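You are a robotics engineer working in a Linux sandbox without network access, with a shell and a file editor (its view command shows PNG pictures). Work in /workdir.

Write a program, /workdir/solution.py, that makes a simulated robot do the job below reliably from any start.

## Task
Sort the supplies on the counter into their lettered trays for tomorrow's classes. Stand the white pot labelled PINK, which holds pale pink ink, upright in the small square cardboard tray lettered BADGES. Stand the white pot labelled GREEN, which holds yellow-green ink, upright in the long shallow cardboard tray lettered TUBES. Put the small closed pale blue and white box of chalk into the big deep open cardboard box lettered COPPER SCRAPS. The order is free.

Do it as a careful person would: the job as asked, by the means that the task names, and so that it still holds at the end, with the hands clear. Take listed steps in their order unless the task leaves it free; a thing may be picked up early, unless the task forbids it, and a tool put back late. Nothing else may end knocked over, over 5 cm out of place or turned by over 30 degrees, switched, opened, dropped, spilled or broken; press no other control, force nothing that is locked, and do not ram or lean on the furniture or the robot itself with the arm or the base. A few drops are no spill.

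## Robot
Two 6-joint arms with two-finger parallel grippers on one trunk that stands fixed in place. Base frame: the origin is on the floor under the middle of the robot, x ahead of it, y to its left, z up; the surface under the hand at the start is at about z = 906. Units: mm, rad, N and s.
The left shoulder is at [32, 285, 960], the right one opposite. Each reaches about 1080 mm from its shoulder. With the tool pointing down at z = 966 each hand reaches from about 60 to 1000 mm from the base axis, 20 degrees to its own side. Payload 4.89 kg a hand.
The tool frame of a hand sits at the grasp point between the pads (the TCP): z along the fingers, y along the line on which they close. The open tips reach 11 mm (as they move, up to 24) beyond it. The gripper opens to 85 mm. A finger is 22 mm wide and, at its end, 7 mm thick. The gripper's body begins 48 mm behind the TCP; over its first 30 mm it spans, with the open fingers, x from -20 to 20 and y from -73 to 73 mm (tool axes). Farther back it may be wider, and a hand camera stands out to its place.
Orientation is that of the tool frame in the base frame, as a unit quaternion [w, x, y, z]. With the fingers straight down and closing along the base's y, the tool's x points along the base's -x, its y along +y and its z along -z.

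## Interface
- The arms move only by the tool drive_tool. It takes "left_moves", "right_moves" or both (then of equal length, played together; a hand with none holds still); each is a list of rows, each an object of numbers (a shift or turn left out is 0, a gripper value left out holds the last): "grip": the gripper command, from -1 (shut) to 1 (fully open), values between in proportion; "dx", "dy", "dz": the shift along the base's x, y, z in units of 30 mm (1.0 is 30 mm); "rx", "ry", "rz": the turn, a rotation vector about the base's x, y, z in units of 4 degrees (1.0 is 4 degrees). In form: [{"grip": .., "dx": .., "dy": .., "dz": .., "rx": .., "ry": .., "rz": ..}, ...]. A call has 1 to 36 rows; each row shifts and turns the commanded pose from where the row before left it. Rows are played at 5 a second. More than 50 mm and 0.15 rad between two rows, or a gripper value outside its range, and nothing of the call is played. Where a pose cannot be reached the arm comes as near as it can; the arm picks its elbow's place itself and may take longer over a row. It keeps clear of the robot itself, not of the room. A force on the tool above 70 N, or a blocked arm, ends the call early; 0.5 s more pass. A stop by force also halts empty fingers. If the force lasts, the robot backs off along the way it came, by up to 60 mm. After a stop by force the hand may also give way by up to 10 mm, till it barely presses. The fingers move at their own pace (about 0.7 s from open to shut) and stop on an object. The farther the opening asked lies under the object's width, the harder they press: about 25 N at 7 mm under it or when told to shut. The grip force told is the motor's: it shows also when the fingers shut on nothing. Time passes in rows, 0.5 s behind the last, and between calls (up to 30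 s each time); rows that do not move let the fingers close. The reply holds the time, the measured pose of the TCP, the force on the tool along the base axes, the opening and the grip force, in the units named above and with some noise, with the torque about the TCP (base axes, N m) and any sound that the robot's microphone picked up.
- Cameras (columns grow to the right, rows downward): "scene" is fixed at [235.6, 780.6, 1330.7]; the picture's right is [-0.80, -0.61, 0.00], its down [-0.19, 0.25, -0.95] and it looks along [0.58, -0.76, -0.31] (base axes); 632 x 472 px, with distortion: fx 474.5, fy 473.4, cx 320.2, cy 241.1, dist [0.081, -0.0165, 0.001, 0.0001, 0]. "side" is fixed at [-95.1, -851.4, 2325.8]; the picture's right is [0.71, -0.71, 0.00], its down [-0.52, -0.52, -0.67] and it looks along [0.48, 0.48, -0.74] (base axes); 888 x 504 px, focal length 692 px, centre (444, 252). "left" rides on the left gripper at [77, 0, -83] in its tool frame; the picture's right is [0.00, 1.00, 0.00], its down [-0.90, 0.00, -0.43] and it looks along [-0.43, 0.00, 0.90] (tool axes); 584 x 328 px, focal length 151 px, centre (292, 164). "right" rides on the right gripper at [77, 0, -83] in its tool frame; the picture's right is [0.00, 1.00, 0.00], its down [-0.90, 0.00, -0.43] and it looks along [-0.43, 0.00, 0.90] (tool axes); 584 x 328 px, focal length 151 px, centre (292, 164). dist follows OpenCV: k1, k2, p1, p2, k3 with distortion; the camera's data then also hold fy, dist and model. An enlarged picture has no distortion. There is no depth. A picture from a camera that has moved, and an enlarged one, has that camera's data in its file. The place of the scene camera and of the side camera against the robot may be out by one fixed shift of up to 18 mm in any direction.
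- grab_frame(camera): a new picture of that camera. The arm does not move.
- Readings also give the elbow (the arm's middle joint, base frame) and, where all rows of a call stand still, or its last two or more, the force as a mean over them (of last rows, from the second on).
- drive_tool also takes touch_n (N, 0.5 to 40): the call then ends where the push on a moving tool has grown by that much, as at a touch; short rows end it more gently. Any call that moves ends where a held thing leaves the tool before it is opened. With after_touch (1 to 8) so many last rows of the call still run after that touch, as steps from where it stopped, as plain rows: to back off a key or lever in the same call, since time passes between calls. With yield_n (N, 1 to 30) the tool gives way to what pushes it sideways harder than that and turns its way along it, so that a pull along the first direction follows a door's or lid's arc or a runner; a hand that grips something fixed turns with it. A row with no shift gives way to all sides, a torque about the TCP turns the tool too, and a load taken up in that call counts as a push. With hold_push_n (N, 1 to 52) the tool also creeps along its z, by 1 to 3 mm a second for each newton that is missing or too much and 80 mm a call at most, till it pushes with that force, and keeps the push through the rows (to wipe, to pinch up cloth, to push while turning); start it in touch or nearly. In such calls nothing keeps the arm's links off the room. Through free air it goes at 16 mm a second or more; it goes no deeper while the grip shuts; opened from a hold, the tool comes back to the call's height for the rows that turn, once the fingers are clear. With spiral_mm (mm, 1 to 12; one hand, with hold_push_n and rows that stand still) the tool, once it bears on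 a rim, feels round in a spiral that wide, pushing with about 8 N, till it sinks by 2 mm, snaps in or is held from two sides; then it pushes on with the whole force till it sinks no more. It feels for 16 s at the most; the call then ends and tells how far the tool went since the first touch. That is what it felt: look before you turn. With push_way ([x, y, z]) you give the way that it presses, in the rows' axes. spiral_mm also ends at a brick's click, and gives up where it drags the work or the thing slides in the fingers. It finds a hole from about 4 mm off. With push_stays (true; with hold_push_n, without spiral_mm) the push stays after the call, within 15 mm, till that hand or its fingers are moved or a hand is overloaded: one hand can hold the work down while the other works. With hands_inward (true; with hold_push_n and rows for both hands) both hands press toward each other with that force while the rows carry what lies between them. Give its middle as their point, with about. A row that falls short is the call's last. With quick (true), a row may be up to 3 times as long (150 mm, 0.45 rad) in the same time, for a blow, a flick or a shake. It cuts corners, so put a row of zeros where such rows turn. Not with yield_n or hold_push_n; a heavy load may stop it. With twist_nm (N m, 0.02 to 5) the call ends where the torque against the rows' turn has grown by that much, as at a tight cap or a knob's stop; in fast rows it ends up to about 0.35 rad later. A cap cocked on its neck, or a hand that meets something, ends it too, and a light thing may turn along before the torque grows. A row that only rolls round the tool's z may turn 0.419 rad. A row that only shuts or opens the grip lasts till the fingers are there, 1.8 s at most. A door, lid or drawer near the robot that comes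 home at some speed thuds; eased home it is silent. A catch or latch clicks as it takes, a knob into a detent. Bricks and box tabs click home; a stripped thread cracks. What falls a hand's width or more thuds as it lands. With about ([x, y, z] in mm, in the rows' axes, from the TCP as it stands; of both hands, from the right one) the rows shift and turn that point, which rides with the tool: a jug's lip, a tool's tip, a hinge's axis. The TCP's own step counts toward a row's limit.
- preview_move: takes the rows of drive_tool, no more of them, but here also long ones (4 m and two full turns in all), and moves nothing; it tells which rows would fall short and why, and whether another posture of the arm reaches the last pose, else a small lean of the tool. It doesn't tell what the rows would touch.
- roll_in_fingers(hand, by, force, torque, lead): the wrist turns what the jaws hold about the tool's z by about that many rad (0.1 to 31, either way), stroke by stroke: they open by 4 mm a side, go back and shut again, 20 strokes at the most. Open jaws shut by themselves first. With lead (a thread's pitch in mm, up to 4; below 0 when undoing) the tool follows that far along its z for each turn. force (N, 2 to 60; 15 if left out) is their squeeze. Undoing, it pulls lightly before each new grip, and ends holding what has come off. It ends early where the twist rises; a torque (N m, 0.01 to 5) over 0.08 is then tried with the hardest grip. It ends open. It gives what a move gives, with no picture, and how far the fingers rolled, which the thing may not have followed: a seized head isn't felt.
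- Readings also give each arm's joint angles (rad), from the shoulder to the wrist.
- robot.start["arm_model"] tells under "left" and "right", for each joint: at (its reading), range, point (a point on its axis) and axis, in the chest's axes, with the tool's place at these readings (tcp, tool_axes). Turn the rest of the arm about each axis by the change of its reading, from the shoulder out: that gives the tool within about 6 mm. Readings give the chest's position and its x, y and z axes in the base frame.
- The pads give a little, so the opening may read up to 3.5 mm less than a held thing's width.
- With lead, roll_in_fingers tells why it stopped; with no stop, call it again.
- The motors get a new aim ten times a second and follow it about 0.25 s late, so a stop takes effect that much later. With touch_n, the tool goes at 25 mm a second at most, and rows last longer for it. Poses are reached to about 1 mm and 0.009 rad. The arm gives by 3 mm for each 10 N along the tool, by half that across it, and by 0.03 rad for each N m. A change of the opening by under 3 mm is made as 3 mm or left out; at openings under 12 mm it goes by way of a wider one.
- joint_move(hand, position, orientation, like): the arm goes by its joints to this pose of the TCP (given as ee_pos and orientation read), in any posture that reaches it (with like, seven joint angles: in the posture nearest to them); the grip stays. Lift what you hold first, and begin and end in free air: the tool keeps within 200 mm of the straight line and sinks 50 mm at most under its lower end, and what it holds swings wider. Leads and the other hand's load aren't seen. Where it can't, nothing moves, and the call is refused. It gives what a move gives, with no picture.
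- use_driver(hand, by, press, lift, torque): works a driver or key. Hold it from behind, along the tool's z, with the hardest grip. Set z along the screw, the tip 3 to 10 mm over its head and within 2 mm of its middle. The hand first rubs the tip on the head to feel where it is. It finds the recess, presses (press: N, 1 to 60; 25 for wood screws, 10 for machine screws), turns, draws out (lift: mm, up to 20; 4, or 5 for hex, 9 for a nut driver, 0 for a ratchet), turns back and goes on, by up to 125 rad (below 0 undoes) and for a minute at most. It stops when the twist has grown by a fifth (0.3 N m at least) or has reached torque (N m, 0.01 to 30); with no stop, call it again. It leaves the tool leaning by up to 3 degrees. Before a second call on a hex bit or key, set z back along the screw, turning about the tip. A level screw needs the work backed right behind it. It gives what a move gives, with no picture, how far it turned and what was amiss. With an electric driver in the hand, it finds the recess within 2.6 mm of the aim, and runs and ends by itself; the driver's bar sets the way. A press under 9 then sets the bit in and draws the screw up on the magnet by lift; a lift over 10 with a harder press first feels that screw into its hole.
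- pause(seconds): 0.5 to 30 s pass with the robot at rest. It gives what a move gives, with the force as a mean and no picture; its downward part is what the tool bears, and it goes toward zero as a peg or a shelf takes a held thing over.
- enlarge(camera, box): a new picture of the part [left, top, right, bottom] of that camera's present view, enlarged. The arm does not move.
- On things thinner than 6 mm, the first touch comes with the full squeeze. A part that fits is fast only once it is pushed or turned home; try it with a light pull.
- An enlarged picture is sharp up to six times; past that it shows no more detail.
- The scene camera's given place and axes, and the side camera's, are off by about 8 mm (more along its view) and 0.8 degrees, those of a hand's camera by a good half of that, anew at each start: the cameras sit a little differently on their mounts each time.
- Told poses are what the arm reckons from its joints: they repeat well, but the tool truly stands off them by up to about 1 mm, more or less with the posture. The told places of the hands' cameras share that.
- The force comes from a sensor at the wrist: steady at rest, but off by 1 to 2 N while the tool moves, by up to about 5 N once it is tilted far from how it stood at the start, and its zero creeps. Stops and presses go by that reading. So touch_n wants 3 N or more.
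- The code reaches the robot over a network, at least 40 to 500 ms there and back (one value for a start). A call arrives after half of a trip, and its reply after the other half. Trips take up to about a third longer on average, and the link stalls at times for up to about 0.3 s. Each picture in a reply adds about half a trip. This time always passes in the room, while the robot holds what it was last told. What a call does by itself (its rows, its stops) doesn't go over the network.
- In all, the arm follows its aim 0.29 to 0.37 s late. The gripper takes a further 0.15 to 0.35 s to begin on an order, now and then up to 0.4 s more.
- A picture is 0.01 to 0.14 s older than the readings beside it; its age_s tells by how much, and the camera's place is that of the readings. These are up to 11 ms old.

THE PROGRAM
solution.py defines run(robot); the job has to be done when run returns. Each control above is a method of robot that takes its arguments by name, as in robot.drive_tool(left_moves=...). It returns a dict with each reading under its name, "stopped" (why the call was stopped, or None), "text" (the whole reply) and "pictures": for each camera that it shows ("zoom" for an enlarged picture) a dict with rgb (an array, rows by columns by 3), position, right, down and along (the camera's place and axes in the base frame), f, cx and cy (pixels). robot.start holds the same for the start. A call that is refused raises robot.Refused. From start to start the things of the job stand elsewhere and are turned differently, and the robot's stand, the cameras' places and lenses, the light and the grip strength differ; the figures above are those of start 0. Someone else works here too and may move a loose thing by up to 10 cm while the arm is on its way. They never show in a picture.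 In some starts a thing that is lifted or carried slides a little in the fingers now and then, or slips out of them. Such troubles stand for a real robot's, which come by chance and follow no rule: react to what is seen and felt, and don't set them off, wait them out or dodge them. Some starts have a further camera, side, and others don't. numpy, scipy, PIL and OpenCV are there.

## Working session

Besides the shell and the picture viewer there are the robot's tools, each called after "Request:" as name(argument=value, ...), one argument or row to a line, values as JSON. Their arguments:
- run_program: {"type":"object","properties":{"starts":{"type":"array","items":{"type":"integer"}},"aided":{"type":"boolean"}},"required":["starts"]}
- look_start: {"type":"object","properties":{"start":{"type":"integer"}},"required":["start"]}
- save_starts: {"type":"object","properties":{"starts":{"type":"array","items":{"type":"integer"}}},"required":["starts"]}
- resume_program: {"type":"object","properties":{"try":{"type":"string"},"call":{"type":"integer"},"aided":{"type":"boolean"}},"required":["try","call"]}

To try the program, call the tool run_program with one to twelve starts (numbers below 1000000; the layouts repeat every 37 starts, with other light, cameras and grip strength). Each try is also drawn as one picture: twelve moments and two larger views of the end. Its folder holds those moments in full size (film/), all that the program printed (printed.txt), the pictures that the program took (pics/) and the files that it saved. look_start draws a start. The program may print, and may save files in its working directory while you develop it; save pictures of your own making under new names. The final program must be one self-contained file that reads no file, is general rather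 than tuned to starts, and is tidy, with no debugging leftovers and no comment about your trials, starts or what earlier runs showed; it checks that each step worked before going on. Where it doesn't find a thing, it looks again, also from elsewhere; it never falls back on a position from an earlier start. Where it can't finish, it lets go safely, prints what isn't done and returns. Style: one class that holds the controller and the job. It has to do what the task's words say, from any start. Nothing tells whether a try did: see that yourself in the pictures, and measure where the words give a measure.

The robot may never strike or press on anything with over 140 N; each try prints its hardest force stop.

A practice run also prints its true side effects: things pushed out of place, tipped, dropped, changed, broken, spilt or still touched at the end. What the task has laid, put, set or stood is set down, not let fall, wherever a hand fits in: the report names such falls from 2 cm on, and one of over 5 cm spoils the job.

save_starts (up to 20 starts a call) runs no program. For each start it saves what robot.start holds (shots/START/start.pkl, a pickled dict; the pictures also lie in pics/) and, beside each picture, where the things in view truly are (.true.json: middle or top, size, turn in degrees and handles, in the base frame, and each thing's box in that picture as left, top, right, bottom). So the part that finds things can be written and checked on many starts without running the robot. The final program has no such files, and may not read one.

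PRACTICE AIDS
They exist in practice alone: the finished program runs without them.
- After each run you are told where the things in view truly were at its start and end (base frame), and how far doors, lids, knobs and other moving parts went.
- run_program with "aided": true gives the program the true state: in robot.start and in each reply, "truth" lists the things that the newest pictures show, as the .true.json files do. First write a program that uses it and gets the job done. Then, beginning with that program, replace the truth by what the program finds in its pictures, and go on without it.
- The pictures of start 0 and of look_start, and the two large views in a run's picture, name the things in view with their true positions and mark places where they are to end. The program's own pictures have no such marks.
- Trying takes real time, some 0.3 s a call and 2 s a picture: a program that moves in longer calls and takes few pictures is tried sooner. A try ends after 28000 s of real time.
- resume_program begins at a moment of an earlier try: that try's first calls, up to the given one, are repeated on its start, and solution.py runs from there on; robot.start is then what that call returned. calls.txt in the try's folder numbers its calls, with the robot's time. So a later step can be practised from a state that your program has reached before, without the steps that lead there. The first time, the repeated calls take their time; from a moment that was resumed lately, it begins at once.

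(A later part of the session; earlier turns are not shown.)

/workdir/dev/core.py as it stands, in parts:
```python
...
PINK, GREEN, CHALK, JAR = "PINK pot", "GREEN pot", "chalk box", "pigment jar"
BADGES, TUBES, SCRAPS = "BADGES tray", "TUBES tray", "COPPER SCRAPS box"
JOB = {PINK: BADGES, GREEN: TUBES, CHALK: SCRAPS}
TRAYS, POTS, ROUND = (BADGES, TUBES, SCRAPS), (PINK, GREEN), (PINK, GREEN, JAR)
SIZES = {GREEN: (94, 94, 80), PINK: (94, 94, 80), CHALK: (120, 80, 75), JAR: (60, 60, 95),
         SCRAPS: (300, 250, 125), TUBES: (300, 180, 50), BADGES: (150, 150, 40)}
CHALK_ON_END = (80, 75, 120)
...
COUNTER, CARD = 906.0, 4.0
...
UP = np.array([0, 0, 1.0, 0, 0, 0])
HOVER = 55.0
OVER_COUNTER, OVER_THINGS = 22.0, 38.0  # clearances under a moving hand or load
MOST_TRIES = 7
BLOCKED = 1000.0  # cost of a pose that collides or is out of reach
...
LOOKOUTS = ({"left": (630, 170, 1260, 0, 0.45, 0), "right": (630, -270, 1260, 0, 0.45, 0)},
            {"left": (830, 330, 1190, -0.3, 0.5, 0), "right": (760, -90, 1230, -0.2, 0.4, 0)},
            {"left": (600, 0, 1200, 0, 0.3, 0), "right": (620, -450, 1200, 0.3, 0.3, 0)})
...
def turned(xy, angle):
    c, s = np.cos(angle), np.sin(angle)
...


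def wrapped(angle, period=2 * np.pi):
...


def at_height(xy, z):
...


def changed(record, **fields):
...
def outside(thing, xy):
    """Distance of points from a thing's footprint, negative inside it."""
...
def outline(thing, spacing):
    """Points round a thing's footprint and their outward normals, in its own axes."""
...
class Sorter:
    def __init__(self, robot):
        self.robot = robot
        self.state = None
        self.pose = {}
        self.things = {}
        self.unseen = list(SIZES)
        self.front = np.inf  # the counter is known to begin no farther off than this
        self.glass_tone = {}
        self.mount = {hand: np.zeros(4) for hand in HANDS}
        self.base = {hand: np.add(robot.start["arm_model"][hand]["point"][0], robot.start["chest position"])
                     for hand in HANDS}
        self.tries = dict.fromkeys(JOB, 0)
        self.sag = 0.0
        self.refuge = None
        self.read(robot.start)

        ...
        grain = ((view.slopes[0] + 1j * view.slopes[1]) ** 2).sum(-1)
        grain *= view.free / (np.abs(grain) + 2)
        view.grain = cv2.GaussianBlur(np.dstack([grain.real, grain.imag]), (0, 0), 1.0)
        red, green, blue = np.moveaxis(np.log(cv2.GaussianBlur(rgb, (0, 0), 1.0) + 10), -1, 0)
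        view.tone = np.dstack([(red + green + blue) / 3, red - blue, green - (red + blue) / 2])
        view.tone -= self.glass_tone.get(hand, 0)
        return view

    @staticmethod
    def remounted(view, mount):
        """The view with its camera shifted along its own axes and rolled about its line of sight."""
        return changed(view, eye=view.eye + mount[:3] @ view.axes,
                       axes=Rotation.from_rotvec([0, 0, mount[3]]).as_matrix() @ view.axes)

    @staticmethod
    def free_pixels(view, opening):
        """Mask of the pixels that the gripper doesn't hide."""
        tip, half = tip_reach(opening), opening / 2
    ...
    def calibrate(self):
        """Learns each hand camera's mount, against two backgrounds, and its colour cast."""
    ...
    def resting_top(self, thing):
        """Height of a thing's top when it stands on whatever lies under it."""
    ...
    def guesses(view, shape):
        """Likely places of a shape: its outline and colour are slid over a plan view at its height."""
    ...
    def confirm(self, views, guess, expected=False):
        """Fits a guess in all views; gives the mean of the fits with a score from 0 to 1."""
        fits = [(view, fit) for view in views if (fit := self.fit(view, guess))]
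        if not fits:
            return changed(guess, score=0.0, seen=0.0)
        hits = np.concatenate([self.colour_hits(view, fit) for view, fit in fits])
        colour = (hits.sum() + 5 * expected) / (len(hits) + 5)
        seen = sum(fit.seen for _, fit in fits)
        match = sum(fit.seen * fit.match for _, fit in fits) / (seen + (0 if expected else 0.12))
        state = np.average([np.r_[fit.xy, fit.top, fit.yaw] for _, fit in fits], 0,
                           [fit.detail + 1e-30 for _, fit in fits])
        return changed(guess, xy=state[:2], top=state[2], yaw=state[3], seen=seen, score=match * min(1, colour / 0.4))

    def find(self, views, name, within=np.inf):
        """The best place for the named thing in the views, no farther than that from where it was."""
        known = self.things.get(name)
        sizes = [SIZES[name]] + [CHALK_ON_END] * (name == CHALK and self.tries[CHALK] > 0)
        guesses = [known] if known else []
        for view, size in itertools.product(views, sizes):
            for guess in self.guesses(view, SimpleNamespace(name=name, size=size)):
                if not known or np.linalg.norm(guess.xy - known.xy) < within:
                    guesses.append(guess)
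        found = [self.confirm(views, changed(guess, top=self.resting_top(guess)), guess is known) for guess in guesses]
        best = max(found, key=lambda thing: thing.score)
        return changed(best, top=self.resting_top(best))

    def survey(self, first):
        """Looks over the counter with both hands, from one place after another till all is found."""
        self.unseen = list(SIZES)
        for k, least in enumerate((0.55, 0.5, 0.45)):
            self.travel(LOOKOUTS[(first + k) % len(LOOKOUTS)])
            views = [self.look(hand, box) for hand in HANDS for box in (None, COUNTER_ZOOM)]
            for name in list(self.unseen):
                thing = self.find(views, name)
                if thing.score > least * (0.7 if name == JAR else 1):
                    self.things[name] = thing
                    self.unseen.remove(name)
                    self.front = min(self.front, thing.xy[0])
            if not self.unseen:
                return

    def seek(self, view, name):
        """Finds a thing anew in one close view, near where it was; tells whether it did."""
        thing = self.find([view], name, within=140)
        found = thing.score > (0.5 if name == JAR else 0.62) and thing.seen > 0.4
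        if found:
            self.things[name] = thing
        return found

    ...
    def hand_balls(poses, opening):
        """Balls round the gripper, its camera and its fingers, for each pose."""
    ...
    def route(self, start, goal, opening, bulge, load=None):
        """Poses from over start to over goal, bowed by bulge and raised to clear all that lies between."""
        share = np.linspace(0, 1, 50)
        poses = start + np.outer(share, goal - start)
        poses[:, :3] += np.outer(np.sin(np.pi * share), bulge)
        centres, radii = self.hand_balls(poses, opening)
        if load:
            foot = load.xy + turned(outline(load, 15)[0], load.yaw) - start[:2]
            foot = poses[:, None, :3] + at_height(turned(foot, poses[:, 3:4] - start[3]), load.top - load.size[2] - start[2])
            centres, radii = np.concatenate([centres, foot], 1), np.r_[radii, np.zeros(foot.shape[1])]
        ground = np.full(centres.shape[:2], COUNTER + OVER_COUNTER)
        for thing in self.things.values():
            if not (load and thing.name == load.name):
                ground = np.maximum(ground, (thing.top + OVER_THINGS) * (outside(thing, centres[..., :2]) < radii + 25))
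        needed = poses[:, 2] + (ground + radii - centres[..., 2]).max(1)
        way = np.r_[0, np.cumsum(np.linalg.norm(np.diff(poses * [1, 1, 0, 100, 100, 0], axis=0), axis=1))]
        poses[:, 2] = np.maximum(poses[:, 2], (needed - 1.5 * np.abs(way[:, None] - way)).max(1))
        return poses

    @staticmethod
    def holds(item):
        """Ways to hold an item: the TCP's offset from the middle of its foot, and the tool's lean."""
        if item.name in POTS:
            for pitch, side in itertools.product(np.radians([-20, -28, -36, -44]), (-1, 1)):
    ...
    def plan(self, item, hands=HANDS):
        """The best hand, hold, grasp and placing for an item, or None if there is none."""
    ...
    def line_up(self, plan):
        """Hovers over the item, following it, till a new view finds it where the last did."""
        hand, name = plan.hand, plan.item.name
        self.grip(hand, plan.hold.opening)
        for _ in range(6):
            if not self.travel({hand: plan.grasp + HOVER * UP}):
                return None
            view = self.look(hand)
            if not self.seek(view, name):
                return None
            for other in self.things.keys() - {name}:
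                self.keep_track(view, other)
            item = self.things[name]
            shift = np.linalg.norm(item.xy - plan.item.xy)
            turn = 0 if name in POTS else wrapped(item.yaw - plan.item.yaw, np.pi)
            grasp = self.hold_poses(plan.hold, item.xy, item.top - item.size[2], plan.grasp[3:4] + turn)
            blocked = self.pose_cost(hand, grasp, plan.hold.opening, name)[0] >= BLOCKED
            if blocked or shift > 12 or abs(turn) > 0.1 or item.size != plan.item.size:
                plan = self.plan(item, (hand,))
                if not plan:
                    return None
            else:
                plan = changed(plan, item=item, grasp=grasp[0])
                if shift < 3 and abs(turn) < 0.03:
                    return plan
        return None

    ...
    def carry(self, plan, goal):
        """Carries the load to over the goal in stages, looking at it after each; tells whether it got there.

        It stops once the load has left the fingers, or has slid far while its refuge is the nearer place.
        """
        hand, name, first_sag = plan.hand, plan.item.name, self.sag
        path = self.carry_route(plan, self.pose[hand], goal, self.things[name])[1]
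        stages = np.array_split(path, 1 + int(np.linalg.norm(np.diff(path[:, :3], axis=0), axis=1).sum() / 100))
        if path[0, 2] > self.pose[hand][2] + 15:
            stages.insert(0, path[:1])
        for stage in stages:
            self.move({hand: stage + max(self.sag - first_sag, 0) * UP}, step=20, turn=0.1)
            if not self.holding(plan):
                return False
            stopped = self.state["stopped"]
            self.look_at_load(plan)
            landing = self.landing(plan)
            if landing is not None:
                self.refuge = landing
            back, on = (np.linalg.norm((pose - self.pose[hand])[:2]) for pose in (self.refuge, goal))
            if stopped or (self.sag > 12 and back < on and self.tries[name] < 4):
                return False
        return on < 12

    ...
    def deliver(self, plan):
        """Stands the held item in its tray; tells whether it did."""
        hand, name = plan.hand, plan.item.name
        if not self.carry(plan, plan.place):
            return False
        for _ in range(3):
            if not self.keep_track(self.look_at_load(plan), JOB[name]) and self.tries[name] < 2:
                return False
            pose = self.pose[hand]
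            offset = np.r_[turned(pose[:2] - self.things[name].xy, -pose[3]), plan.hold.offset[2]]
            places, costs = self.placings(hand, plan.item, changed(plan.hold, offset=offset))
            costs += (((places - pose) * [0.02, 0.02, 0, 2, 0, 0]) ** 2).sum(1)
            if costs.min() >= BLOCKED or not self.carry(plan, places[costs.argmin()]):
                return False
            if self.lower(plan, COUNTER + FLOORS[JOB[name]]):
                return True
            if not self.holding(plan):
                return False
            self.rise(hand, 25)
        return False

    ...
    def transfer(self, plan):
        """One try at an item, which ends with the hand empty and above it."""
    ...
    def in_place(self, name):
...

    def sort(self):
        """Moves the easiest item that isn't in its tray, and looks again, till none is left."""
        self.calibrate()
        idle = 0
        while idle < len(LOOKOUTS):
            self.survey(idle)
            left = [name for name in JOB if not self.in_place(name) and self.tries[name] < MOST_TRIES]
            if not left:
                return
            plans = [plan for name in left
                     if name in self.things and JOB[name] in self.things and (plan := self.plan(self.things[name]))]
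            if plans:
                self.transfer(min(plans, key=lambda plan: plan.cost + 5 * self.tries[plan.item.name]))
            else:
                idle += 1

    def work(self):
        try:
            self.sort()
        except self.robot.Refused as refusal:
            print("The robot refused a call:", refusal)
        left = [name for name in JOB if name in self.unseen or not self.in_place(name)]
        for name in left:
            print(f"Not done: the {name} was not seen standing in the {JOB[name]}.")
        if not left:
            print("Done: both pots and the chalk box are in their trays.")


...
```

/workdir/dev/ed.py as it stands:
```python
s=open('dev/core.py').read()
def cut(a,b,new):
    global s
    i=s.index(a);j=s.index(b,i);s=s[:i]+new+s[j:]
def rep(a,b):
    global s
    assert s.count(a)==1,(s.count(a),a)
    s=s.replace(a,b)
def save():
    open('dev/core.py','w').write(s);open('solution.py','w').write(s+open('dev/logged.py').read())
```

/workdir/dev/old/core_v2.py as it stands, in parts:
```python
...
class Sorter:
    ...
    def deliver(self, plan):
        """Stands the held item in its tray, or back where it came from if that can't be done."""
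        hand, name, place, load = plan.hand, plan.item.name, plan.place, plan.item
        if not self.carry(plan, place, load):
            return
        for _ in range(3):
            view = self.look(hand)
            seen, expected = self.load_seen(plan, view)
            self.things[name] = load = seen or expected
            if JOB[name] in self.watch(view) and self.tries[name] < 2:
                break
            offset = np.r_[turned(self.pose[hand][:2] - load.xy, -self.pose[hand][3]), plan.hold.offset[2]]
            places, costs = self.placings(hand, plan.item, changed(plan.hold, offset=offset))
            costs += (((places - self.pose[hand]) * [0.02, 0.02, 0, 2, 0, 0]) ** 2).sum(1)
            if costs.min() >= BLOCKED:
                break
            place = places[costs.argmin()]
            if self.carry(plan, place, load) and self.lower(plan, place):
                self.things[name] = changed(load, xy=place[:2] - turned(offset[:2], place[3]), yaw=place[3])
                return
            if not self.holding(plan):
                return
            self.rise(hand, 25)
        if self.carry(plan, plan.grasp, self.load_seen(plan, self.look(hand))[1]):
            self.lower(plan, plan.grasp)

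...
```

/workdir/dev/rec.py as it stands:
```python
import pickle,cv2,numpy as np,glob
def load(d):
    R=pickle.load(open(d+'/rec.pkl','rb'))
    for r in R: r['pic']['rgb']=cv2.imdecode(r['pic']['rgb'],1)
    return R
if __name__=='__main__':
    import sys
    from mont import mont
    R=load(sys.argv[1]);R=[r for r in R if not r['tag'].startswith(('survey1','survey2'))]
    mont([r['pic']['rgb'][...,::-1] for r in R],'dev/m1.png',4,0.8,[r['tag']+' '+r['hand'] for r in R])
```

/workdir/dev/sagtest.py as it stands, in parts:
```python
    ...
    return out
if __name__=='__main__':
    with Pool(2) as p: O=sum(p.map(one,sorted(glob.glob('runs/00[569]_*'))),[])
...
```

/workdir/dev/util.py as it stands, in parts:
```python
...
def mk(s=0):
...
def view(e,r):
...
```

View /workdir/dev/m1.png

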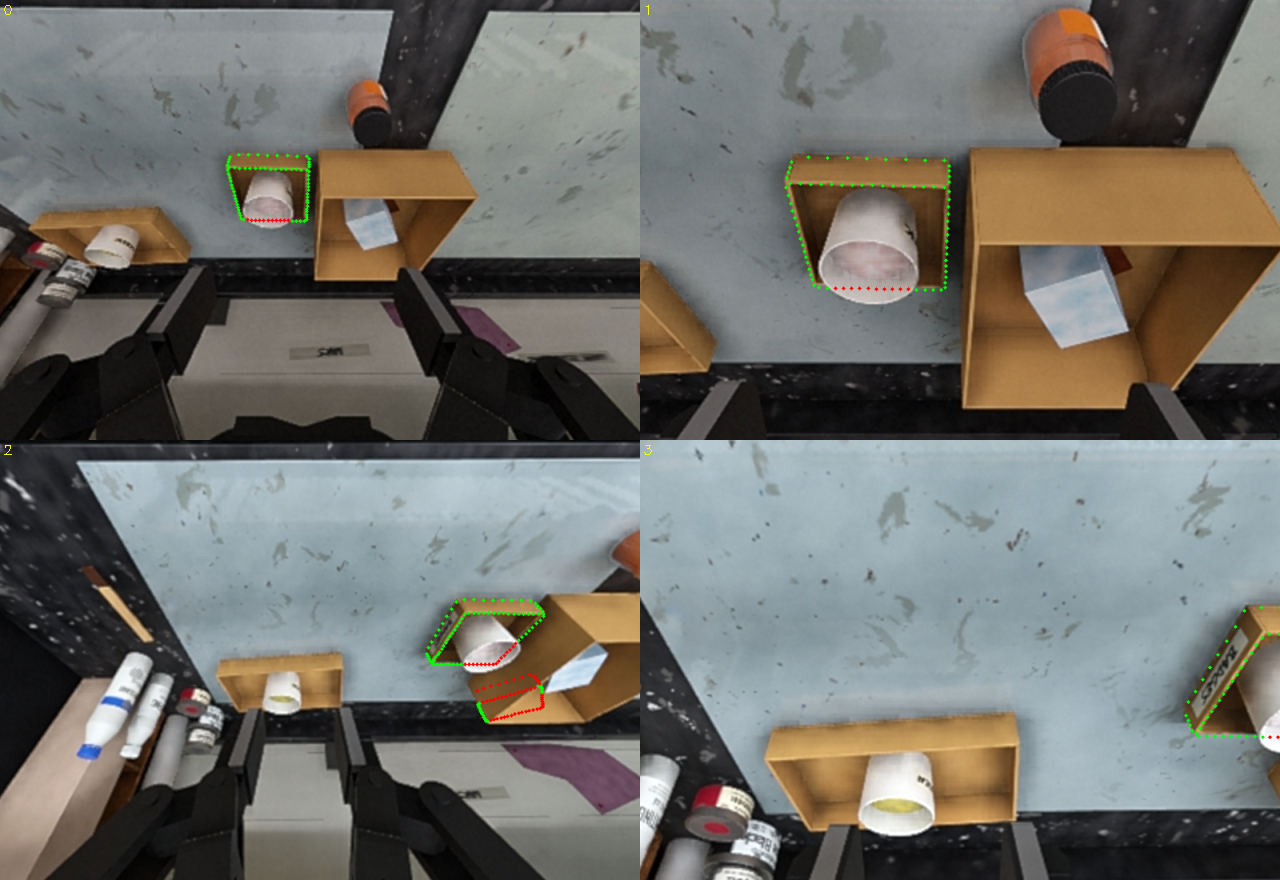

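```bash
cd /workdir && cat > dev/margin.py <<'EOF'
from util import *
def one(d):
    R=load(d);e=mk();out=[];ks=[k for k,r in enumerate(R) if r['tag'].startswith('survey')]
    for first,k in ((1,ks[0]),(0,ks[-4])):
        V=[view(e,r) for r in R[k:k+4]];T=R[k+3]['truth']
        for n in SIZES:
            G=[g for v in V for g in e.guesses(v,SimpleNamespace(name=n,size=SIZES[n]))]
            F=[e.confirm(V,changed(g,top=e.resting_top(g))) for g in G];t=T[n]
            ok=[np.linalg.norm(f.xy-t.xy)<20 and (n in ROUND or abs(wrapped(f.yaw-t.yaw,np.pi/(1+(n==BADGES))))<.15) for f in F]
            out.append((d,first,n,np.array([(o,f.score*(f.seen+.12)/max(f.seen,1e-6),f.seen,*f.xy,np.linalg.norm(f.xy-t.xy)) for o,f in zip(ok,F)])))
            if first: e.things[n]=max(zip(ok,F),key=lambda p:(p[0],p[1].score))[1]
    return out
if __name__=='__main__':
    with Pool(2) as p: O=sum(p.map(one,sorted(glob.glob('runs/00[56]_*')+glob.glob('runs/010_*'))),[])
    pickle.dump(O,open('dev/margin.pkl','wb'))
EOF
timeout 570 python3 dev/margin.py; cat > dev/t1.py <<'EOF'
from util import *
O=[o for o in pickle.load(open('dev/margin.pkl','rb')) if o[1] or '006_start39' not in o[0]]
for prior in(.12,.5,1):
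  print(prior)
  for first in(1,0):
    row=[]
    for n in SIZES:
        S=[]
        for d,f,m,a in O:
            if (f,m)==(first,n):
                sc=a[:,1]*a[:,2]/(a[:,2]+prior);S.append((sc[a[:,0]>0].max(initial=0),sc[a[:,0]==0].max(initial=0)))
        S=np.array(S);row.append('%s T%.2f F%.2f gap%.2f'%(n[:3],S[:,0].min(),S[:,1].max(),(S[:,0]-S[:,1]).min()))
    print('  ',first,' | '.join(row))
for d,f,m,a in O:
    sc=a[:,1]*a[:,2]/(a[:,2]+.5);t=sc[a[:,0]>0].max(initial=0);i=np.argmax(sc*(a[:,0]==0))
    if a[i,0]==0 and t-sc[i]<.15: print(d,f,m,'%.2f %.2f'%(t,sc[i]),a[i,2:].round(1))
EOF
python3 dev/t1.py
```

```text
0.12
   1 GRE T0.68 F0.47 gap0.29 | PIN T0.71 F0.40 gap0.37 | cha T0.76 F0.50 gap0.36 | pig T0.49 F0.37 gap0.15 | COP T0.62 F0.45 gap0.23 | TUB T0.64 F0.53 gap0.21 | BAD T0.71 F0.41 gap0.35
   0 GRE T0.34 F0.26 gap0.34 | PIN T0.62 F0.37 gap0.29 | cha T0.00 F0.58 gap-0.50 | pig T0.49 F0.36 gap0.15 | COP T0.65 F0.47 gap0.26 | TUB T0.00 F0.50 gap-0.41 | BAD T0.00 F0.59 gap-0.49
0.5
   1 GRE T0.60 F0.40 gap0.25 | PIN T0.64 F0.35 gap0.34 | cha T0.69 F0.45 gap0.32 | pig T0.44 F0.33 gap0.13 | COP T0.56 F0.41 gap0.20 | TUB T0.58 F0.49 gap0.19 | BAD T0.65 F0.37 gap0.32
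   0 GRE T0.26 F0.23 gap0.26 | PIN T0.56 F0.34 gap0.26 | cha T0.00 F0.50 gap-0.38 | pig T0.44 F0.32 gap0.13 | COP T0.54 F0.42 gap0.23 | TUB T0.00 F0.46 gap-0.24 | BAD T0.00 F0.50 gap-0.41
1
   1 GRE T0.51 F0.34 gap0.22 | PIN T0.58 F0.31 gap0.31 | cha T0.61 F0.40 gap0.28 | pig T0.39 F0.29 gap0.12 | COP T0.49 F0.36 gap0.18 | TUB T0.52 F0.44 gap0.17 | BAD T0.58 F0.34 gap0.29
   0 GRE T0.20 F0.20 gap0.20 | PIN T0.46 F0.30 gap0.21 | cha T0.00 F0.42 gap-0.32 | pig T0.38 F0.28 gap0.12 | COP T0.44 F0.37 gap0.20 | TUB T0.00 F0.41 gap-0.18 | BAD T0.00 F0.42 gap-0.34
runs/005_start4 0 BADGES tray 0.00 0.32 [  3.2 854.9  99.1  31.1]
runs/005_start6 0 BADGES tray 0.00 0.35 [   2.8  996.8 -270.7  281.8]
runs/006_start11 0 chalk box 0.55 0.43 [  2.4 937.7 312.   21.4]
runs/006_start16 0 BADGES tray 0.00 0.33 [   1.6  922.7 -343.6  333.3]
runs/006_start19 0 BADGES tray 0.00 0.41 [   1.9 1000.6 -167.5  233.6]
runs/006_start37 0 BADGES tray 0.00 0.37 [   1.9 1059.2 -231.8  336. ]
runs/006_start38 0 BADGES tray 0.00 0.32 [   0.8  992.4 -266.4  308.5]
runs/006_start40 0 BADGES tray 0.65 0.50 [   2.2 1085.5 -293.3  386.4]
runs/010_start41 1 pigment jar 0.46 0.33 [   3.  1071.4 -569.4  907.6]
runs/010_start41 0 chalk box 0.00 0.38 [   2.6  623.6 -475.5  858.7]
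runs/010_start41 0 TUBES tray 0.00 0.24 [  0.4 892.2 416.8 758.3]
runs/010_start42 0 BADGES tray 0.00 0.28 [  3.7 953.8 -21.9  37.2]
runs/010_start43 0 pigment jar 0.44 0.30 [   2.8 1075.9 -563.1  903.8]
runs/010_start43 0 BADGES tray 0.00 0.30 [   2.7  984.  -265.   275.3]
runs/010_start45 0 BADGES tray 0.00 0.27 [   3.3 1014.1  -56.1   48.6]
runs/010_start46 0 BADGES tray 0.00 0.33 [  0.8 962.7 447.2 441.4]
runs/010_start47 0 BADGES tray 0.00 0.29 [   1.6 1038.9 -368.1  439.1]
runs/010_start50 0 BADGES tray 0.43 0.39 [   0.9 1122.3 -271.8  315.2]
runs/010_start51 0 BADGES tray 0.00 0.35 [   2.2 1095.3 -256.2  328. ]
```

```bash
cd /workdir && for s in 50 47 46; do echo == $s; grep -v -E "find|survey|plan|line_up" runs/010_start$s/log.txt | grep -E -B7 -A3 "left the tool|PUT DOWN" | cut -c1-110 | grep -v "pic "; done
```

```text
== 50
167.7 l [ 723.  -10. 1019.] [-0.65  0.63  0.  ] Fz 0.5 o 85.3 0.1
170.1 l [ 725.  -11. 1012.] [-0.65  0.63 -0.01] Fz -0.1 o 85.3 0.0
173.7 l [725. -10. 964.] [-0.65  0.63  0.  ] Fz 0.0 o 85.3 0.0
175.7 l [725. -10. 965.] [-0.65  0.63  0.  ] Fz 0.5 o 78.5 18.8
177.4 l [725. -10. 986.] [-0.65  0.62 -0.  ] Fz -0.2 o 78.5 18.3
PUT DOWN
   !! ['touch']
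180.8 l [725. -10. 986.] [-0.65  0.63  0.  ] Fz -0.5 o 85.3 0.1
182.6 l [ 725.  -10. 1041.] [-0.65  0.63  0.  ] Fz -0.5 o 85.3 0.0
--
217.1 l [725. -10. 964.] [-0.65  0.63 -0.  ] Fz 0.1 o 85.3 0.0
219.3 l [725. -10. 964.] [-0.65  0.63 -0.  ] Fz 0.1 o 78.5 17.9
222.4 l [726. -11. 986.] [-0.65  0.63 -0.  ] Fz -2.5 o 77.8 21.5
      ~ chalk box [735. -19. 964.] -37.0 tilt 0 rel [ 12.  -1. -22.]
224.7 l [ 779.   41. 1028.] [-0.52  0.63  0.  ] Fz 0.0 o 65.9 0.1
   !! ['stopped in row 7 (left hand): the held thing left the tool; the commanded pose is now the measured one
      ~ chalk box [772.  18. 943.] -33.0 tilt 0 rel [  5. -23. -85.]
226.5 l [ 779.   41. 1028.] [-0.52  0.63  0.  ] Fz 0.1 o 85.3 0.2
228.3 l [ 779.   41. 1083.] [-0.52  0.63  0.  ] Fz -0.3 o 85.3 0.1
== 47
179.4 l [ 829.  330. 1190.] [-0.3  0.5 -0. ] Fz -0.9 o 85.1 0.1
186.6 l [ 822.   80. 1020.] [ 2.27 -0.63 -0.  ] Fz -0.4 o 85.1 0.1
190.1 l [ 824.   80. 1011.] [ 2.26 -0.63  0.01] Fz -0.9 o 85.1 0.2
193.8 l [824.  80. 965.] [ 2.26 -0.63  0.01] Fz -0.8 o 85.1 0.1
196.5 l [824.  80. 966.] [ 2.26 -0.64 -0.  ] Fz 0.9 o 78.4 19.5
198.7 l [ 824.   80. 1070.] [ 2.26 -0.63 -0.  ] Fz -1.4 o 72.3 0.0
   !! ['stopped in row 7 (left hand): the held thing left the tool; the commanded pose is now the measured one
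      ~ chalk box [820.  89. 943.] 134.0 tilt 0 rel [   9.   -2. -127.]
200.7 l [ 824.   80. 1070.] [ 2.26 -0.63 -0.  ] Fz -1.0 o 85.1 0.1
202.6 l [ 824.   80. 1125.] [ 2.26 -0.63 -0.  ] Fz -0.2 o 85.1 0.1
== 46
175.6 l [ 762.   81. 1012.] [-2.39 -0.63 -0.  ] Fz 2.9 o 85.2 0.1
179.2 l [762.  81. 965.] [-2.39 -0.63 -0.  ] Fz 2.7 o 85.2 0.0
181.2 l [763.  81. 965.] [-2.38 -0.64 -0.  ] Fz 4.7 o 78.4 18.5
184.3 l [ 763.   81. 1071.] [-2.38 -0.64  0.  ] Fz 0.0 o 78.4 15.3
      ~ chalk box [ 761.   80. 1021.] -136.0 tilt 1 rel [  2.  -0. -50.]
PUT DOWN
188.5 l [ 763.   81. 1002.] [-2.38 -0.64  0.  ] Fz 0.7 o 78.4 14.9
      ~ chalk box [761.  80. 952.] -136.0 tilt 1 rel [  2.  -0. -50.]
190.6 l [762.  82. 993.] [-2.38 -0.64 -0.  ] Fz 0.2 o 78.4 14.6
```

```bash
cd /workdir && python3 - <<'EOF'
import sys;sys.path.insert(0,'dev')
from ed import *
rep("(seen + (0 if expected else 0.12))","(seen + (0 if expected else 0.12 * len(views)))")
cut('    def find(self, views, name','    def survey(','''    def find(self, views, name):
        """The best place for the named thing in the views; one that was seen before is sought nearby."""
        known = self.things.get(name)
        sizes = [SIZES[name]] + [CHALK_ON_END] * (name == CHALK and self.tries[CHALK] > 0)
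        guesses = [known] if known else []
        for view, size in itertools.product(views, sizes):
            for guess in self.guesses(view, SimpleNamespace(name=name, size=size)):
                if not known or np.linalg.norm(guess.xy - known.xy) < 150:
                    guesses.append(guess)
        found = [self.confirm(views, changed(guess, top=self.resting_top(guess)), guess is known) for guess in guesses]
        best = max(found, key=lambda thing: thing.score)
        return changed(best, top=self.resting_top(best))

''')
rep("enumerate((0.55, 0.5, 0.45))","enumerate((0.5, 0.47, 0.44))")
rep("least * (0.7 if name == JAR else 1)","least * (0.75 if name == JAR else 1)")
rep("self.find([view], name, within=140)","self.find([view], name)")
rep('''            if not self.seek(view, name):
                return None
''','''            if not self.seek(view, name):
                self.lost.add(name)
                return None
''')
rep("if not known or np.linalg.norm(guess.xy - known.xy) < 150:","if name in self.lost or np.linalg.norm(guess.xy - known.xy) < 150:")
rep('''                    self.unseen.remove(name)
''','''                    self.unseen.remove(name)
                    self.lost.discard(name)
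''')
rep('''        self.unseen = list(SIZES)
        self.front''','''        self.unseen = list(SIZES)  # not found in the last survey
        self.lost = set(SIZES)  # to be sought all over the counter
        self.front''')
rep("one that was seen before is sought nearby","unless it is lost, near where it was")
cut('        centres, radii = self.hand_balls(poses, opening)\n        if load:','    @staticmethod\n    def holds','''        centres, radii = self.hand_balls(poses, opening)
        margins = np.full(len(radii), CLEARANCE)
        if load:
            foot = load.xy + turned(outline(load, 15)[0], load.yaw) - start[:2]
            foot = at_height(turned(foot, poses[:, 3:4] - start[3]), load.top - load.size[2] - start[2])
            centres = np.concatenate([centres, poses[:, None, :3] + foot], 1)
            radii, margins = np.r_[radii, np.zeros(foot.shape[1])], np.r_[margins, np.full(foot.shape[1], SAG_CLEARANCE)]
        ground = np.full(centres.shape[:2], COUNTER + CLEARANCE)
        for thing in self.things.values():
            if not (load and thing.name == load.name):
                near = outside(thing, centres[..., :2]) < radii + CLEARANCE
                ground = np.maximum(ground, (thing.top + margins) * near)
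        needed = poses[:, 2] + (ground + radii - centres[..., 2]).max(1)
        way = np.r_[0, np.cumsum(np.linalg.norm(np.diff(poses * [1, 1, 0, 100, 100, 0], axis=0), axis=1))]
        poses[:, 2] = np.maximum(poses[:, 2], (needed - 2 * np.abs(way[:, None] - way)).max(1))
        return poses

''')
rep("OVER_COUNTER, OVER_THINGS = 22.0, 38.0  # clearances under a moving hand or load\n","CLEARANCE = 22.0\nSAG_CLEARANCE = 36.0  # between a load, which may slide in the fingers, and what it passes over\n")
rep('''        if path[0, 2] > self.pose[hand][2] + 15:
            stages.insert(0, path[:1])
''','''        if path[0, 2] > self.pose[hand][2] + 15:
            stages.insert(0, self.pose[hand] + CLEARANCE * UP)
''')
rep('''            if costs.min() >= BLOCKED or not self.carry(plan, places[costs.argmin()]):
                return False
''','''            place = places[costs.argmin()]
            there = np.linalg.norm((place - pose) * [1, 1, 0, 60, 0, 0]) < 5
            if costs.min() >= BLOCKED or not (there or self.carry(plan, place)):
                return False
''')
cut('    def sort(self):','    def work(','''    def sort(self):
        """Moves the easiest item that isn't in its tray, and looks again, till none is left."""
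        self.calibrate()
        idle = lookout = 0
        while idle < len(LOOKOUTS):
            self.survey(lookout)
            left = [name for name in JOB if not self.in_place(name) and self.tries[name] < MOST_TRIES]
            if not left:
                return
            known = [self.things[name] for name in left if name in self.things and JOB[name] in self.things]
            plans = [plan for plan in map(self.plan, known) if plan]
            if plans:
                self.transfer(min(plans, key=lambda plan: plan.cost + 5 * self.tries[plan.item.name]))
            else:
                idle += 1
                self.lost.update(SIZES)
            lookout = lookout + 1 if self.lost & JOB.keys() else 0

''')
save()
EOF
nohup python3 dev/plantest.py 20 6 > dev/plantest.out 2>&1 &
```

```text
(no output)
```

Request:
run_program(
  starts=[53,54,55,56,74,75,76,77,78,79,80,81],
  aided=true,
)

```text
start 53: the program ran to its end; ended at 245 s after 113 calls; force stops 0; side effects: none; picture: runs/011_start53/film.png
truly, at the start (base frame, mm): mixing pot middle [748.0, -50.0, 946.0], turned 98.0 degrees; badge box top [989.0, -17.0, 910.0], turned -90.0 degrees; mixing pot middle [732.0, -325.0, 946.0], turned 24.0 degrees; tube box top [989.0, -324.0, 910.0], turned 0.0 degrees; chalk box middle [818.0, 126.0, 943.0], turned 15.0 degrees; small cardboard box top [1000.0, 320.0, 910.0], turned 180.0 degrees; pigment jar middle [755.0, 261.0, 953.0], turned 180.0 degrees
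truly, at the end (base frame, mm): mixing pot middle [986.0, -17.0, 950.0], turned 96.0 degrees; badge box top [989.0, -17.0, 910.0], turned -90.0 degrees; mixing pot middle [988.0, -325.0, 950.0], turned 41.0 degrees; tube box top [989.0, -324.0, 910.0], turned 0.0 degrees; chalk box middle [1000.0, 316.0, 952.0], turned 29.0 degrees; small cardboard box top [1000.0, 320.0, 910.0], turned 180.0 degrees; pigment jar middle [755.0, 261.0, 953.0], turned 180.0 degrees
truly, parts that move: eleventh small brayer roller turns from 0 (shut) to 360 (open) degrees: -0 at the start, -0 to -0 on the way, -0 at the end
{'PINK pot': 1, 'GREEN pot': 2, 'chalk box': 1} Done: both pots and the chalk box are in their trays.

start 54: the program ran to its end; ended at 218 s after 97 calls; force stops 0; side effects: none; picture: runs/011_start54/film.png
truly, at the start (base frame, mm): mixing pot middle [698.0, -40.0, 946.0], turned 101.0 degrees; badge box top [906.0, 69.0, 910.0], turned 96.0 degrees; mixing pot middle [682.0, -395.0, 946.0], turned 109.0 degrees; tube box top [912.0, -292.0, 910.0], turned -81.0 degrees; chalk box middle [655.0, 116.0, 943.0], turned 22.0 degrees; small cardboard box top [950.0, 320.0, 910.0], turned 180.0 degrees; pigment jar middle [705.0, 261.0, 953.0], turned 180.0 degrees
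truly, at the end (base frame, mm): mixing pot middle [911.0, 70.0, 950.0], turned 127.0 degrees; badge box top [906.0, 69.0, 910.0], turned 96.0 degrees; mixing pot middle [912.0, -290.0, 950.0], turned 113.0 degrees; tube box top [912.0, -292.0, 910.0], turned -81.0 degrees; chalk box middle [956.0, 320.0, 952.0], turned 28.0 degrees; pigment jar middle [705.0, 261.0, 953.0], turned 180.0 degrees; tube box middle [912.0, -292.0, 931.0], turned -81.0 degrees
{'PINK pot': 1, 'GREEN pot': 1, 'chalk box': 1} Done: both pots and the chalk box are in their trays.

start 55: the program ran to its end; ended at 194 s after 95 calls; force stops 0; side effects: none; picture: runs/011_start55/film.png
truly, at the start (base frame, mm): mixing pot middle [674.0, -23.0, 946.0], turned -129.0 degrees; badge box top [881.0, 73.0, 910.0], turned -65.0 degrees; mixing pot middle [650.0, -232.0, 946.0], turned -108.0 degrees; tube box top [936.0, -293.0, 910.0], turned -103.0 degrees; chalk box middle [686.0, 211.0, 943.0], turned -21.0 degrees; small cardboard box top [950.0, 370.0, 910.0], turned 180.0 degrees; pigment jar middle [705.0, 311.0, 953.0], turned 180.0 degrees; copper plate middle [927.0, 346.0, 914.0], turned 128.0 degrees; badge box middle [881.0, 73.0, 926.0], turned -65.0 degrees; newsprint pad middle [763.0, 371.0, 731.0], turned -82.0 degrees; copper plate middle [935.0, 355.0, 912.0], turned 106.0 degrees; small cardboard box middle [950.0, 370.0, 968.0], turned 180.0 degrees
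truly, at the end (base frame, mm): mixing pot middle [878.0, 74.0, 950.0], turned -134.0 degrees; badge box top [881.0, 73.0, 910.0], turned -65.0 degrees; mixing pot middle [937.0, -292.0, 950.0], turned -127.0 degrees; tube box top [936.0, -293.0, 910.0], turned -103.0 degrees; chalk box middle [919.0, 370.0, 952.0], turned -152.0 degrees; small cardboard box top [950.0, 370.0, 910.0], turned 180.0 degrees; pigment jar middle [705.0, 311.0, 953.0], turned 180.0 degrees; badge box middle [881.0, 73.0, 926.0], turned -65.0 degrees
truly, parts that move: eleventh small brayer roller turns from 0 (shut) to 360 (open) degrees: -0 at the start, -0 to -0 on the way, -0 at the end
{'PINK pot': 1, 'GREEN pot': 1, 'chalk box': 1} Done: both pots and the chalk box are in their trays.

start 56: the program ran to its end; ended at 337 s after 162 calls; force stops 0; side effects: none; picture: runs/011_start56/film.png
truly, at the start (base frame, mm): mixing pot middle [680.0, -81.0, 946.0], turned 31.0 degrees; badge box top [993.0, 66.0, 910.0], turned 163.0 degrees; mixing pot middle [774.0, -312.0, 946.0], turned 95.0 degrees; tube box top [958.0, -233.0, 910.0], turned -97.0 degrees; chalk box middle [793.0, 85.0, 943.0], turned 0.0 degrees; small cardboard box top [950.0, 320.0, 910.0], turned 180.0 degrees; pigment jar middle [705.0, 261.0, 953.0], turned -180.0 degrees
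truly, at the end (base frame, mm): mixing pot middle [985.0, 65.0, 950.0], turned 13.0 degrees; badge box top [993.0, 66.0, 910.0], turned 163.0 degrees; mixing pot middle [958.0, -227.0, 950.0], turned 107.0 degrees; tube box top [958.0, -233.0, 910.0], turned -97.0 degrees; chalk box middle [979.0, 320.0, 951.0], turned 11.0 degrees; small cardboard box top [950.0, 320.0, 910.0], turned 180.0 degrees; pigment jar middle [705.0, 261.0, 953.0], turned -180.0 degrees
truly, parts that move: eleventh small brayer roller turns from 0 (shut) to 360 (open) degrees: -0 at the start, -0 to -0 on the way, -0 at the end
{'PINK pot': 1, 'GREEN pot': 2, 'chalk box': 3} Done: both pots and the chalk box are in their trays.

start 74: the program ran to its end; ended at 258 s after 125 calls; force stops 0; side effects: none; picture: runs/011_start74/film.png
truly, at the start (base frame, mm): mixing pot middle [662.0, -60.0, 946.0], turned 168.0 degrees; badge box top [934.0, 80.0, 910.0], turned 1.0 degrees; mixing pot middle [678.0, -402.0, 946.0], turned 158.0 degrees; tube box top [972.0, -199.0, 910.0], turned -13.0 degrees; chalk box middle [714.0, 131.0, 943.0], turned 65.0 degrees; small cardboard box top [950.0, 320.0, 910.0], turned 180.0 degrees; pigment jar middle [705.0, 261.0, 953.0], turned 180.0 degrees
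truly, at the end (base frame, mm): mixing pot middle [941.0, 79.0, 950.0], turned -180.0 degrees; badge box top [934.0, 80.0, 910.0], turned 1.0 degrees; mixing pot middle [955.0, -194.0, 950.0], turned 167.0 degrees; tube box top [972.0, -199.0, 910.0], turned -13.0 degrees; chalk box middle [955.0, 320.0, 952.0], turned 29.0 degrees; small cardboard box top [950.0, 320.0, 910.0], turned 180.0 degrees; pigment jar middle [705.0, 261.0, 953.0], turned 180.0 degrees
truly, parts that move: eleventh small brayer roller turns from 0 (shut) to 360 (open) degrees: -0 at the start, -0 to -0 on the way, -0 at the end
{'PINK pot': 1, 'GREEN pot': 2, 'chalk box': 1} Done: both pots and the chalk box are in their trays.

start 75: the program ran to its end; ended at 219 s after 100 calls; force stops 0; side effects: none; picture: runs/011_start75/film.png
truly, at the start (base frame, mm): mixing pot middle [697.0, -182.0, 946.0], turned 131.0 degrees; badge box top [914.0, 32.0, 910.0], turned 6.0 degrees; mixing pot middle [671.0, -378.0, 946.0], turned 3.0 degrees; tube box top [948.0, -333.0, 910.0], turned -132.0 degrees; chalk box middle [743.0, 46.0, 943.0], turned 30.0 degrees; small cardboard box top [950.0, 270.0, 910.0], turned 180.0 degrees; pigment jar middle [705.0, 211.0, 953.0], turned 180.0 degrees; tube box middle [948.0, -333.0, 931.0], turned -132.0 degrees
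truly, at the end (base frame, mm): mixing pot middle [919.0, 31.0, 950.0], turned 138.0 degrees; badge box top [914.0, 32.0, 910.0], turned 6.0 degrees; mixing pot middle [957.0, -338.0, 950.0], turned -1.0 degrees; tube box top [948.0, -333.0, 910.0], turned -132.0 degrees; chalk box middle [959.0, 268.0, 952.0], turned 28.0 degrees; small cardboard box top [950.0, 270.0, 910.0], turned 180.0 degrees; pigment jar middle [705.0, 211.0, 953.0], turned 180.0 degrees; small brayer middle [866.0, 519.0, 1357.0], turned 90.0 degrees
truly, parts that move: eleventh small brayer roller turns from 0 (shut) to 360 (open) degrees: -0 at the start, -0 to -0 on the way, -0 at the end
{'PINK pot': 1, 'GREEN pot': 1, 'chalk box': 1} Done: both pots and the chalk box are in their trays.

start 76: the program ran to its end; ended at 251 s after 125 calls; force stops 0; side effects: none; picture: runs/011_start76/film.png
truly, at the start (base frame, mm): mixing pot middle [724.0, -202.0, 946.0], turned -101.0 degrees; badge box top [924.0, 33.0, 910.0], turned 85.0 degrees; mixing pot middle [729.0, -432.0, 946.0], turned -60.0 degrees; tube box top [1029.0, -313.0, 910.0], turned 161.0 degrees; chalk box middle [753.0, -65.0, 943.0], turned 151.0 degrees; pigment jar middle [755.0, 261.0, 953.0], turned -180.0 degrees
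truly, at the end (base frame, mm): mixing pot middle [926.0, 32.0, 950.0], turned -93.0 degrees; badge box top [924.0, 33.0, 910.0], turned 85.0 degrees; mixing pot middle [978.0, -294.0, 950.0], turned -51.0 degrees; tube box top [1029.0, -313.0, 910.0], turned 161.0 degrees; chalk box middle [1001.0, 317.0, 952.0], turned -143.0 degrees; pigment jar middle [755.0, 261.0, 953.0], turned -180.0 degrees
truly, parts that move: eleventh small brayer roller turns from 0 (shut) to 360 (open) degrees: -0 at the start, -0 to -0 on the way, -0 at the end
{'PINK pot': 1, 'GREEN pot': 1, 'chalk box': 2} Done: both pots and the chalk box are in their trays.

start 77: the program ran to its end; ended at 197 s after 97 calls; force stops 0; side effects: none; picture: runs/011_start77/film.png
truly, at the start (base frame, mm): mixing pot middle [687.0, 11.0, 946.0], turned -112.0 degrees; badge box top [885.0, 37.0, 910.0], turned 93.0 degrees; mixing pot middle [716.0, -371.0, 946.0], turned 41.0 degrees; tube box top [988.0, -316.0, 910.0], turned -172.0 degrees; chalk box middle [647.0, 156.0, 943.0], turned 9.0 degrees; small cardboard box top [950.0, 370.0, 910.0], turned 180.0 degrees; pigment jar middle [705.0, 311.0, 953.0], turned 180.0 degrees; copper plate middle [927.0, 346.0, 914.0], turned 128.0 degrees; small cardboard box middle [950.0, 370.0, 968.0], turned 180.0 degrees; copper plate middle [935.0, 355.0, 912.0], turned 106.0 degrees; copper plate middle [947.0, 399.0, 911.0], turned 125.0 degrees; badge box middle [885.0, 37.0, 926.0], turned 93.0 degrees
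truly, at the end (base frame, mm): mixing pot middle [880.0, 36.0, 950.0], turned -91.0 degrees; badge box top [885.0, 37.0, 910.0], turned 93.0 degrees; mixing pot middle [987.0, -316.0, 950.0], turned 37.0 degrees; tube box top [988.0, -316.0, 910.0], turned -172.0 degrees; chalk box middle [953.0, 368.0, 952.0], turned 28.0 degrees; pigment jar middle [705.0, 311.0, 953.0], turned 180.0 degrees; badge box middle [885.0, 37.0, 926.0], turned 93.0 degrees
{'PINK pot': 1, 'GREEN pot': 1, 'chalk box': 1} Done: both pots and the chalk box are in their trays.

start 78: the program ran to its end; ended at 249 s after 106 calls; force stops 0; side effects: none; picture: runs/011_start78/film.png
truly, at the start (base frame, mm): mixing pot middle [775.0, -147.0, 946.0], turned 160.0 degrees; badge box top [886.0, 99.0, 910.0], turned -2.0 degrees; mixing pot middle [690.0, -428.0, 946.0], turned -173.0 degrees; tube box top [1063.0, -322.0, 910.0], turned 95.0 degrees; chalk box middle [658.0, 17.0, 943.0], turned -147.0 degrees; small cardboard box top [950.0, 320.0, 910.0], turned 180.0 degrees; pigment jar middle [705.0, 261.0, 953.0], turned -180.0 degrees; badge box middle [886.0, 99.0, 926.0], turned -2.0 degrees; copper plate middle [926.0, 297.0, 914.0], turned 128.0 degrees; small cardboard box middle [950.0, 320.0, 968.0], turned 180.0 degrees; copper plate middle [934.0, 306.0, 912.0], turned 106.0 degrees
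truly, at the end (base frame, mm): mixing pot middle [885.0, 96.0, 950.0], turned -144.0 degrees; badge box top [886.0, 99.0, 910.0], turned -2.0 degrees; mixing pot middle [1063.0, -318.0, 950.0], turned -163.0 degrees; tube box top [1063.0, -322.0, 910.0], turned 95.0 degrees; chalk box middle [952.0, 315.0, 952.0], turned -151.0 degrees; small cardboard box top [950.0, 320.0, 910.0], turned 180.0 degrees; pigment jar middle [705.0, 261.0, 953.0], turned -180.0 degrees; badge box middle [886.0, 99.0, 926.0], turned -2.0 degrees
{'PINK pot': 1, 'GREEN pot': 1, 'chalk box': 1} Done: both pots and the chalk box are in their trays.

start 79: the program ran to its end; ended at 429 s after 183 calls; force stops 0; side effects: none; picture: runs/011_start79/film.png
truly, at the start (base frame, mm): mixing pot middle [696.0, -153.0, 946.0], turned 87.0 degrees; badge box top [991.0, -21.0, 910.0], turned -179.0 degrees; mixing pot middle [772.0, -311.0, 946.0], turned -144.0 degrees; tube box top [1087.0, -331.0, 910.0], turned -103.0 degrees; chalk box middle [648.0, 129.0, 943.0], turned -77.0 degrees; small cardboard box top [950.0, 320.0, 910.0], turned 180.0 degrees; pigment jar middle [705.0, 261.0, 953.0], turned 180.0 degrees
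truly, at the end (base frame, mm): mixing pot middle [990.0, -21.0, 950.0], turned 96.0 degrees; badge box top [991.0, -21.0, 910.0], turned -179.0 degrees; mixing pot middle [1088.0, -359.0, 950.0], turned -136.0 degrees; tube box top [1087.0, -331.0, 910.0], turned -103.0 degrees; chalk box middle [957.0, 315.0, 952.0], turned -24.0 degrees; small cardboard box top [950.0, 320.0, 910.0], turned 180.0 degrees; pigment jar middle [705.0, 261.0, 953.0], turned 180.0 degrees
{'PINK pot': 4, 'GREEN pot': 2, 'chalk box': 2} Done: both pots and the chalk box are in their trays.

start 80: the program ran to its end; ended at 213 s after 96 calls; force stops 0; side effects: none; picture: runs/011_start80/film.png
truly, at the start (base frame, mm): mixing pot middle [805.0, -19.0, 946.0], turned -84.0 degrees; badge box top [972.0, 10.0, 910.0], turned 31.0 degrees; mixing pot middle [759.0, -213.0, 946.0], turned -94.0 degrees; tube box top [984.0, -346.0, 910.0], turned 107.0 degrees; chalk box middle [665.0, 143.0, 943.0], turned -60.0 degrees; pigment jar middle [705.0, 261.0, 953.0], turned 180.0 degrees
truly, at the end (base frame, mm): mixing pot middle [969.0, 6.0, 950.0], turned -92.0 degrees; badge box top [972.0, 10.0, 910.0], turned 31.0 degrees; mixing pot middle [981.0, -349.0, 950.0], turned -94.0 degrees; tube box top [984.0, -346.0, 910.0], turned 107.0 degrees; chalk box middle [952.0, 317.0, 952.0], turned -152.0 degrees; pigment jar middle [705.0, 261.0, 953.0], turned 180.0 degrees
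{'PINK pot': 1, 'GREEN pot': 1, 'chalk box': 1} Done: both pots and the chalk box are in their trays.

start 81: the program ran to its end; ended at 238 s after 106 calls; force stops 0; side effects: none; picture: runs/011_start81/film.png
truly, at the start (base frame, mm): mixing pot middle [689.0, -141.0, 946.0], turned -23.0 degrees; badge box top [912.0, 29.0, 910.0], turned 48.0 degrees; mixing pot middle [771.0, -301.0, 946.0], turned -133.0 degrees; tube box top [1033.0, -283.0, 910.0], turned -135.0 degrees; chalk box middle [650.0, -3.0, 943.0], turned -170.0 degrees; small cardboard box top [950.0, 320.0, 910.0], turned 180.0 degrees; pigment jar middle [705.0, 261.0, 953.0], turned 180.0 degrees
truly, at the end (base frame, mm): mixing pot middle [909.0, 28.0, 950.0], turned -18.0 degrees; badge box top [912.0, 29.0, 910.0], turned 48.0 degrees; mixing pot middle [1008.0, -305.0, 950.0], turned -141.0 degrees; tube box top [1033.0, -283.0, 910.0], turned -135.0 degrees; chalk box middle [951.0, 320.0, 952.0], turned -151.0 degrees; small cardboard box top [950.0, 320.0, 910.0], turned 180.0 degrees; pigment jar middle [705.0, 261.0, 953.0], turned 180.0 degrees
{'PINK pot': 1, 'GREEN pot': 1, 'chalk box': 1} Done: both pots and the chalk box are in their trays.
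```

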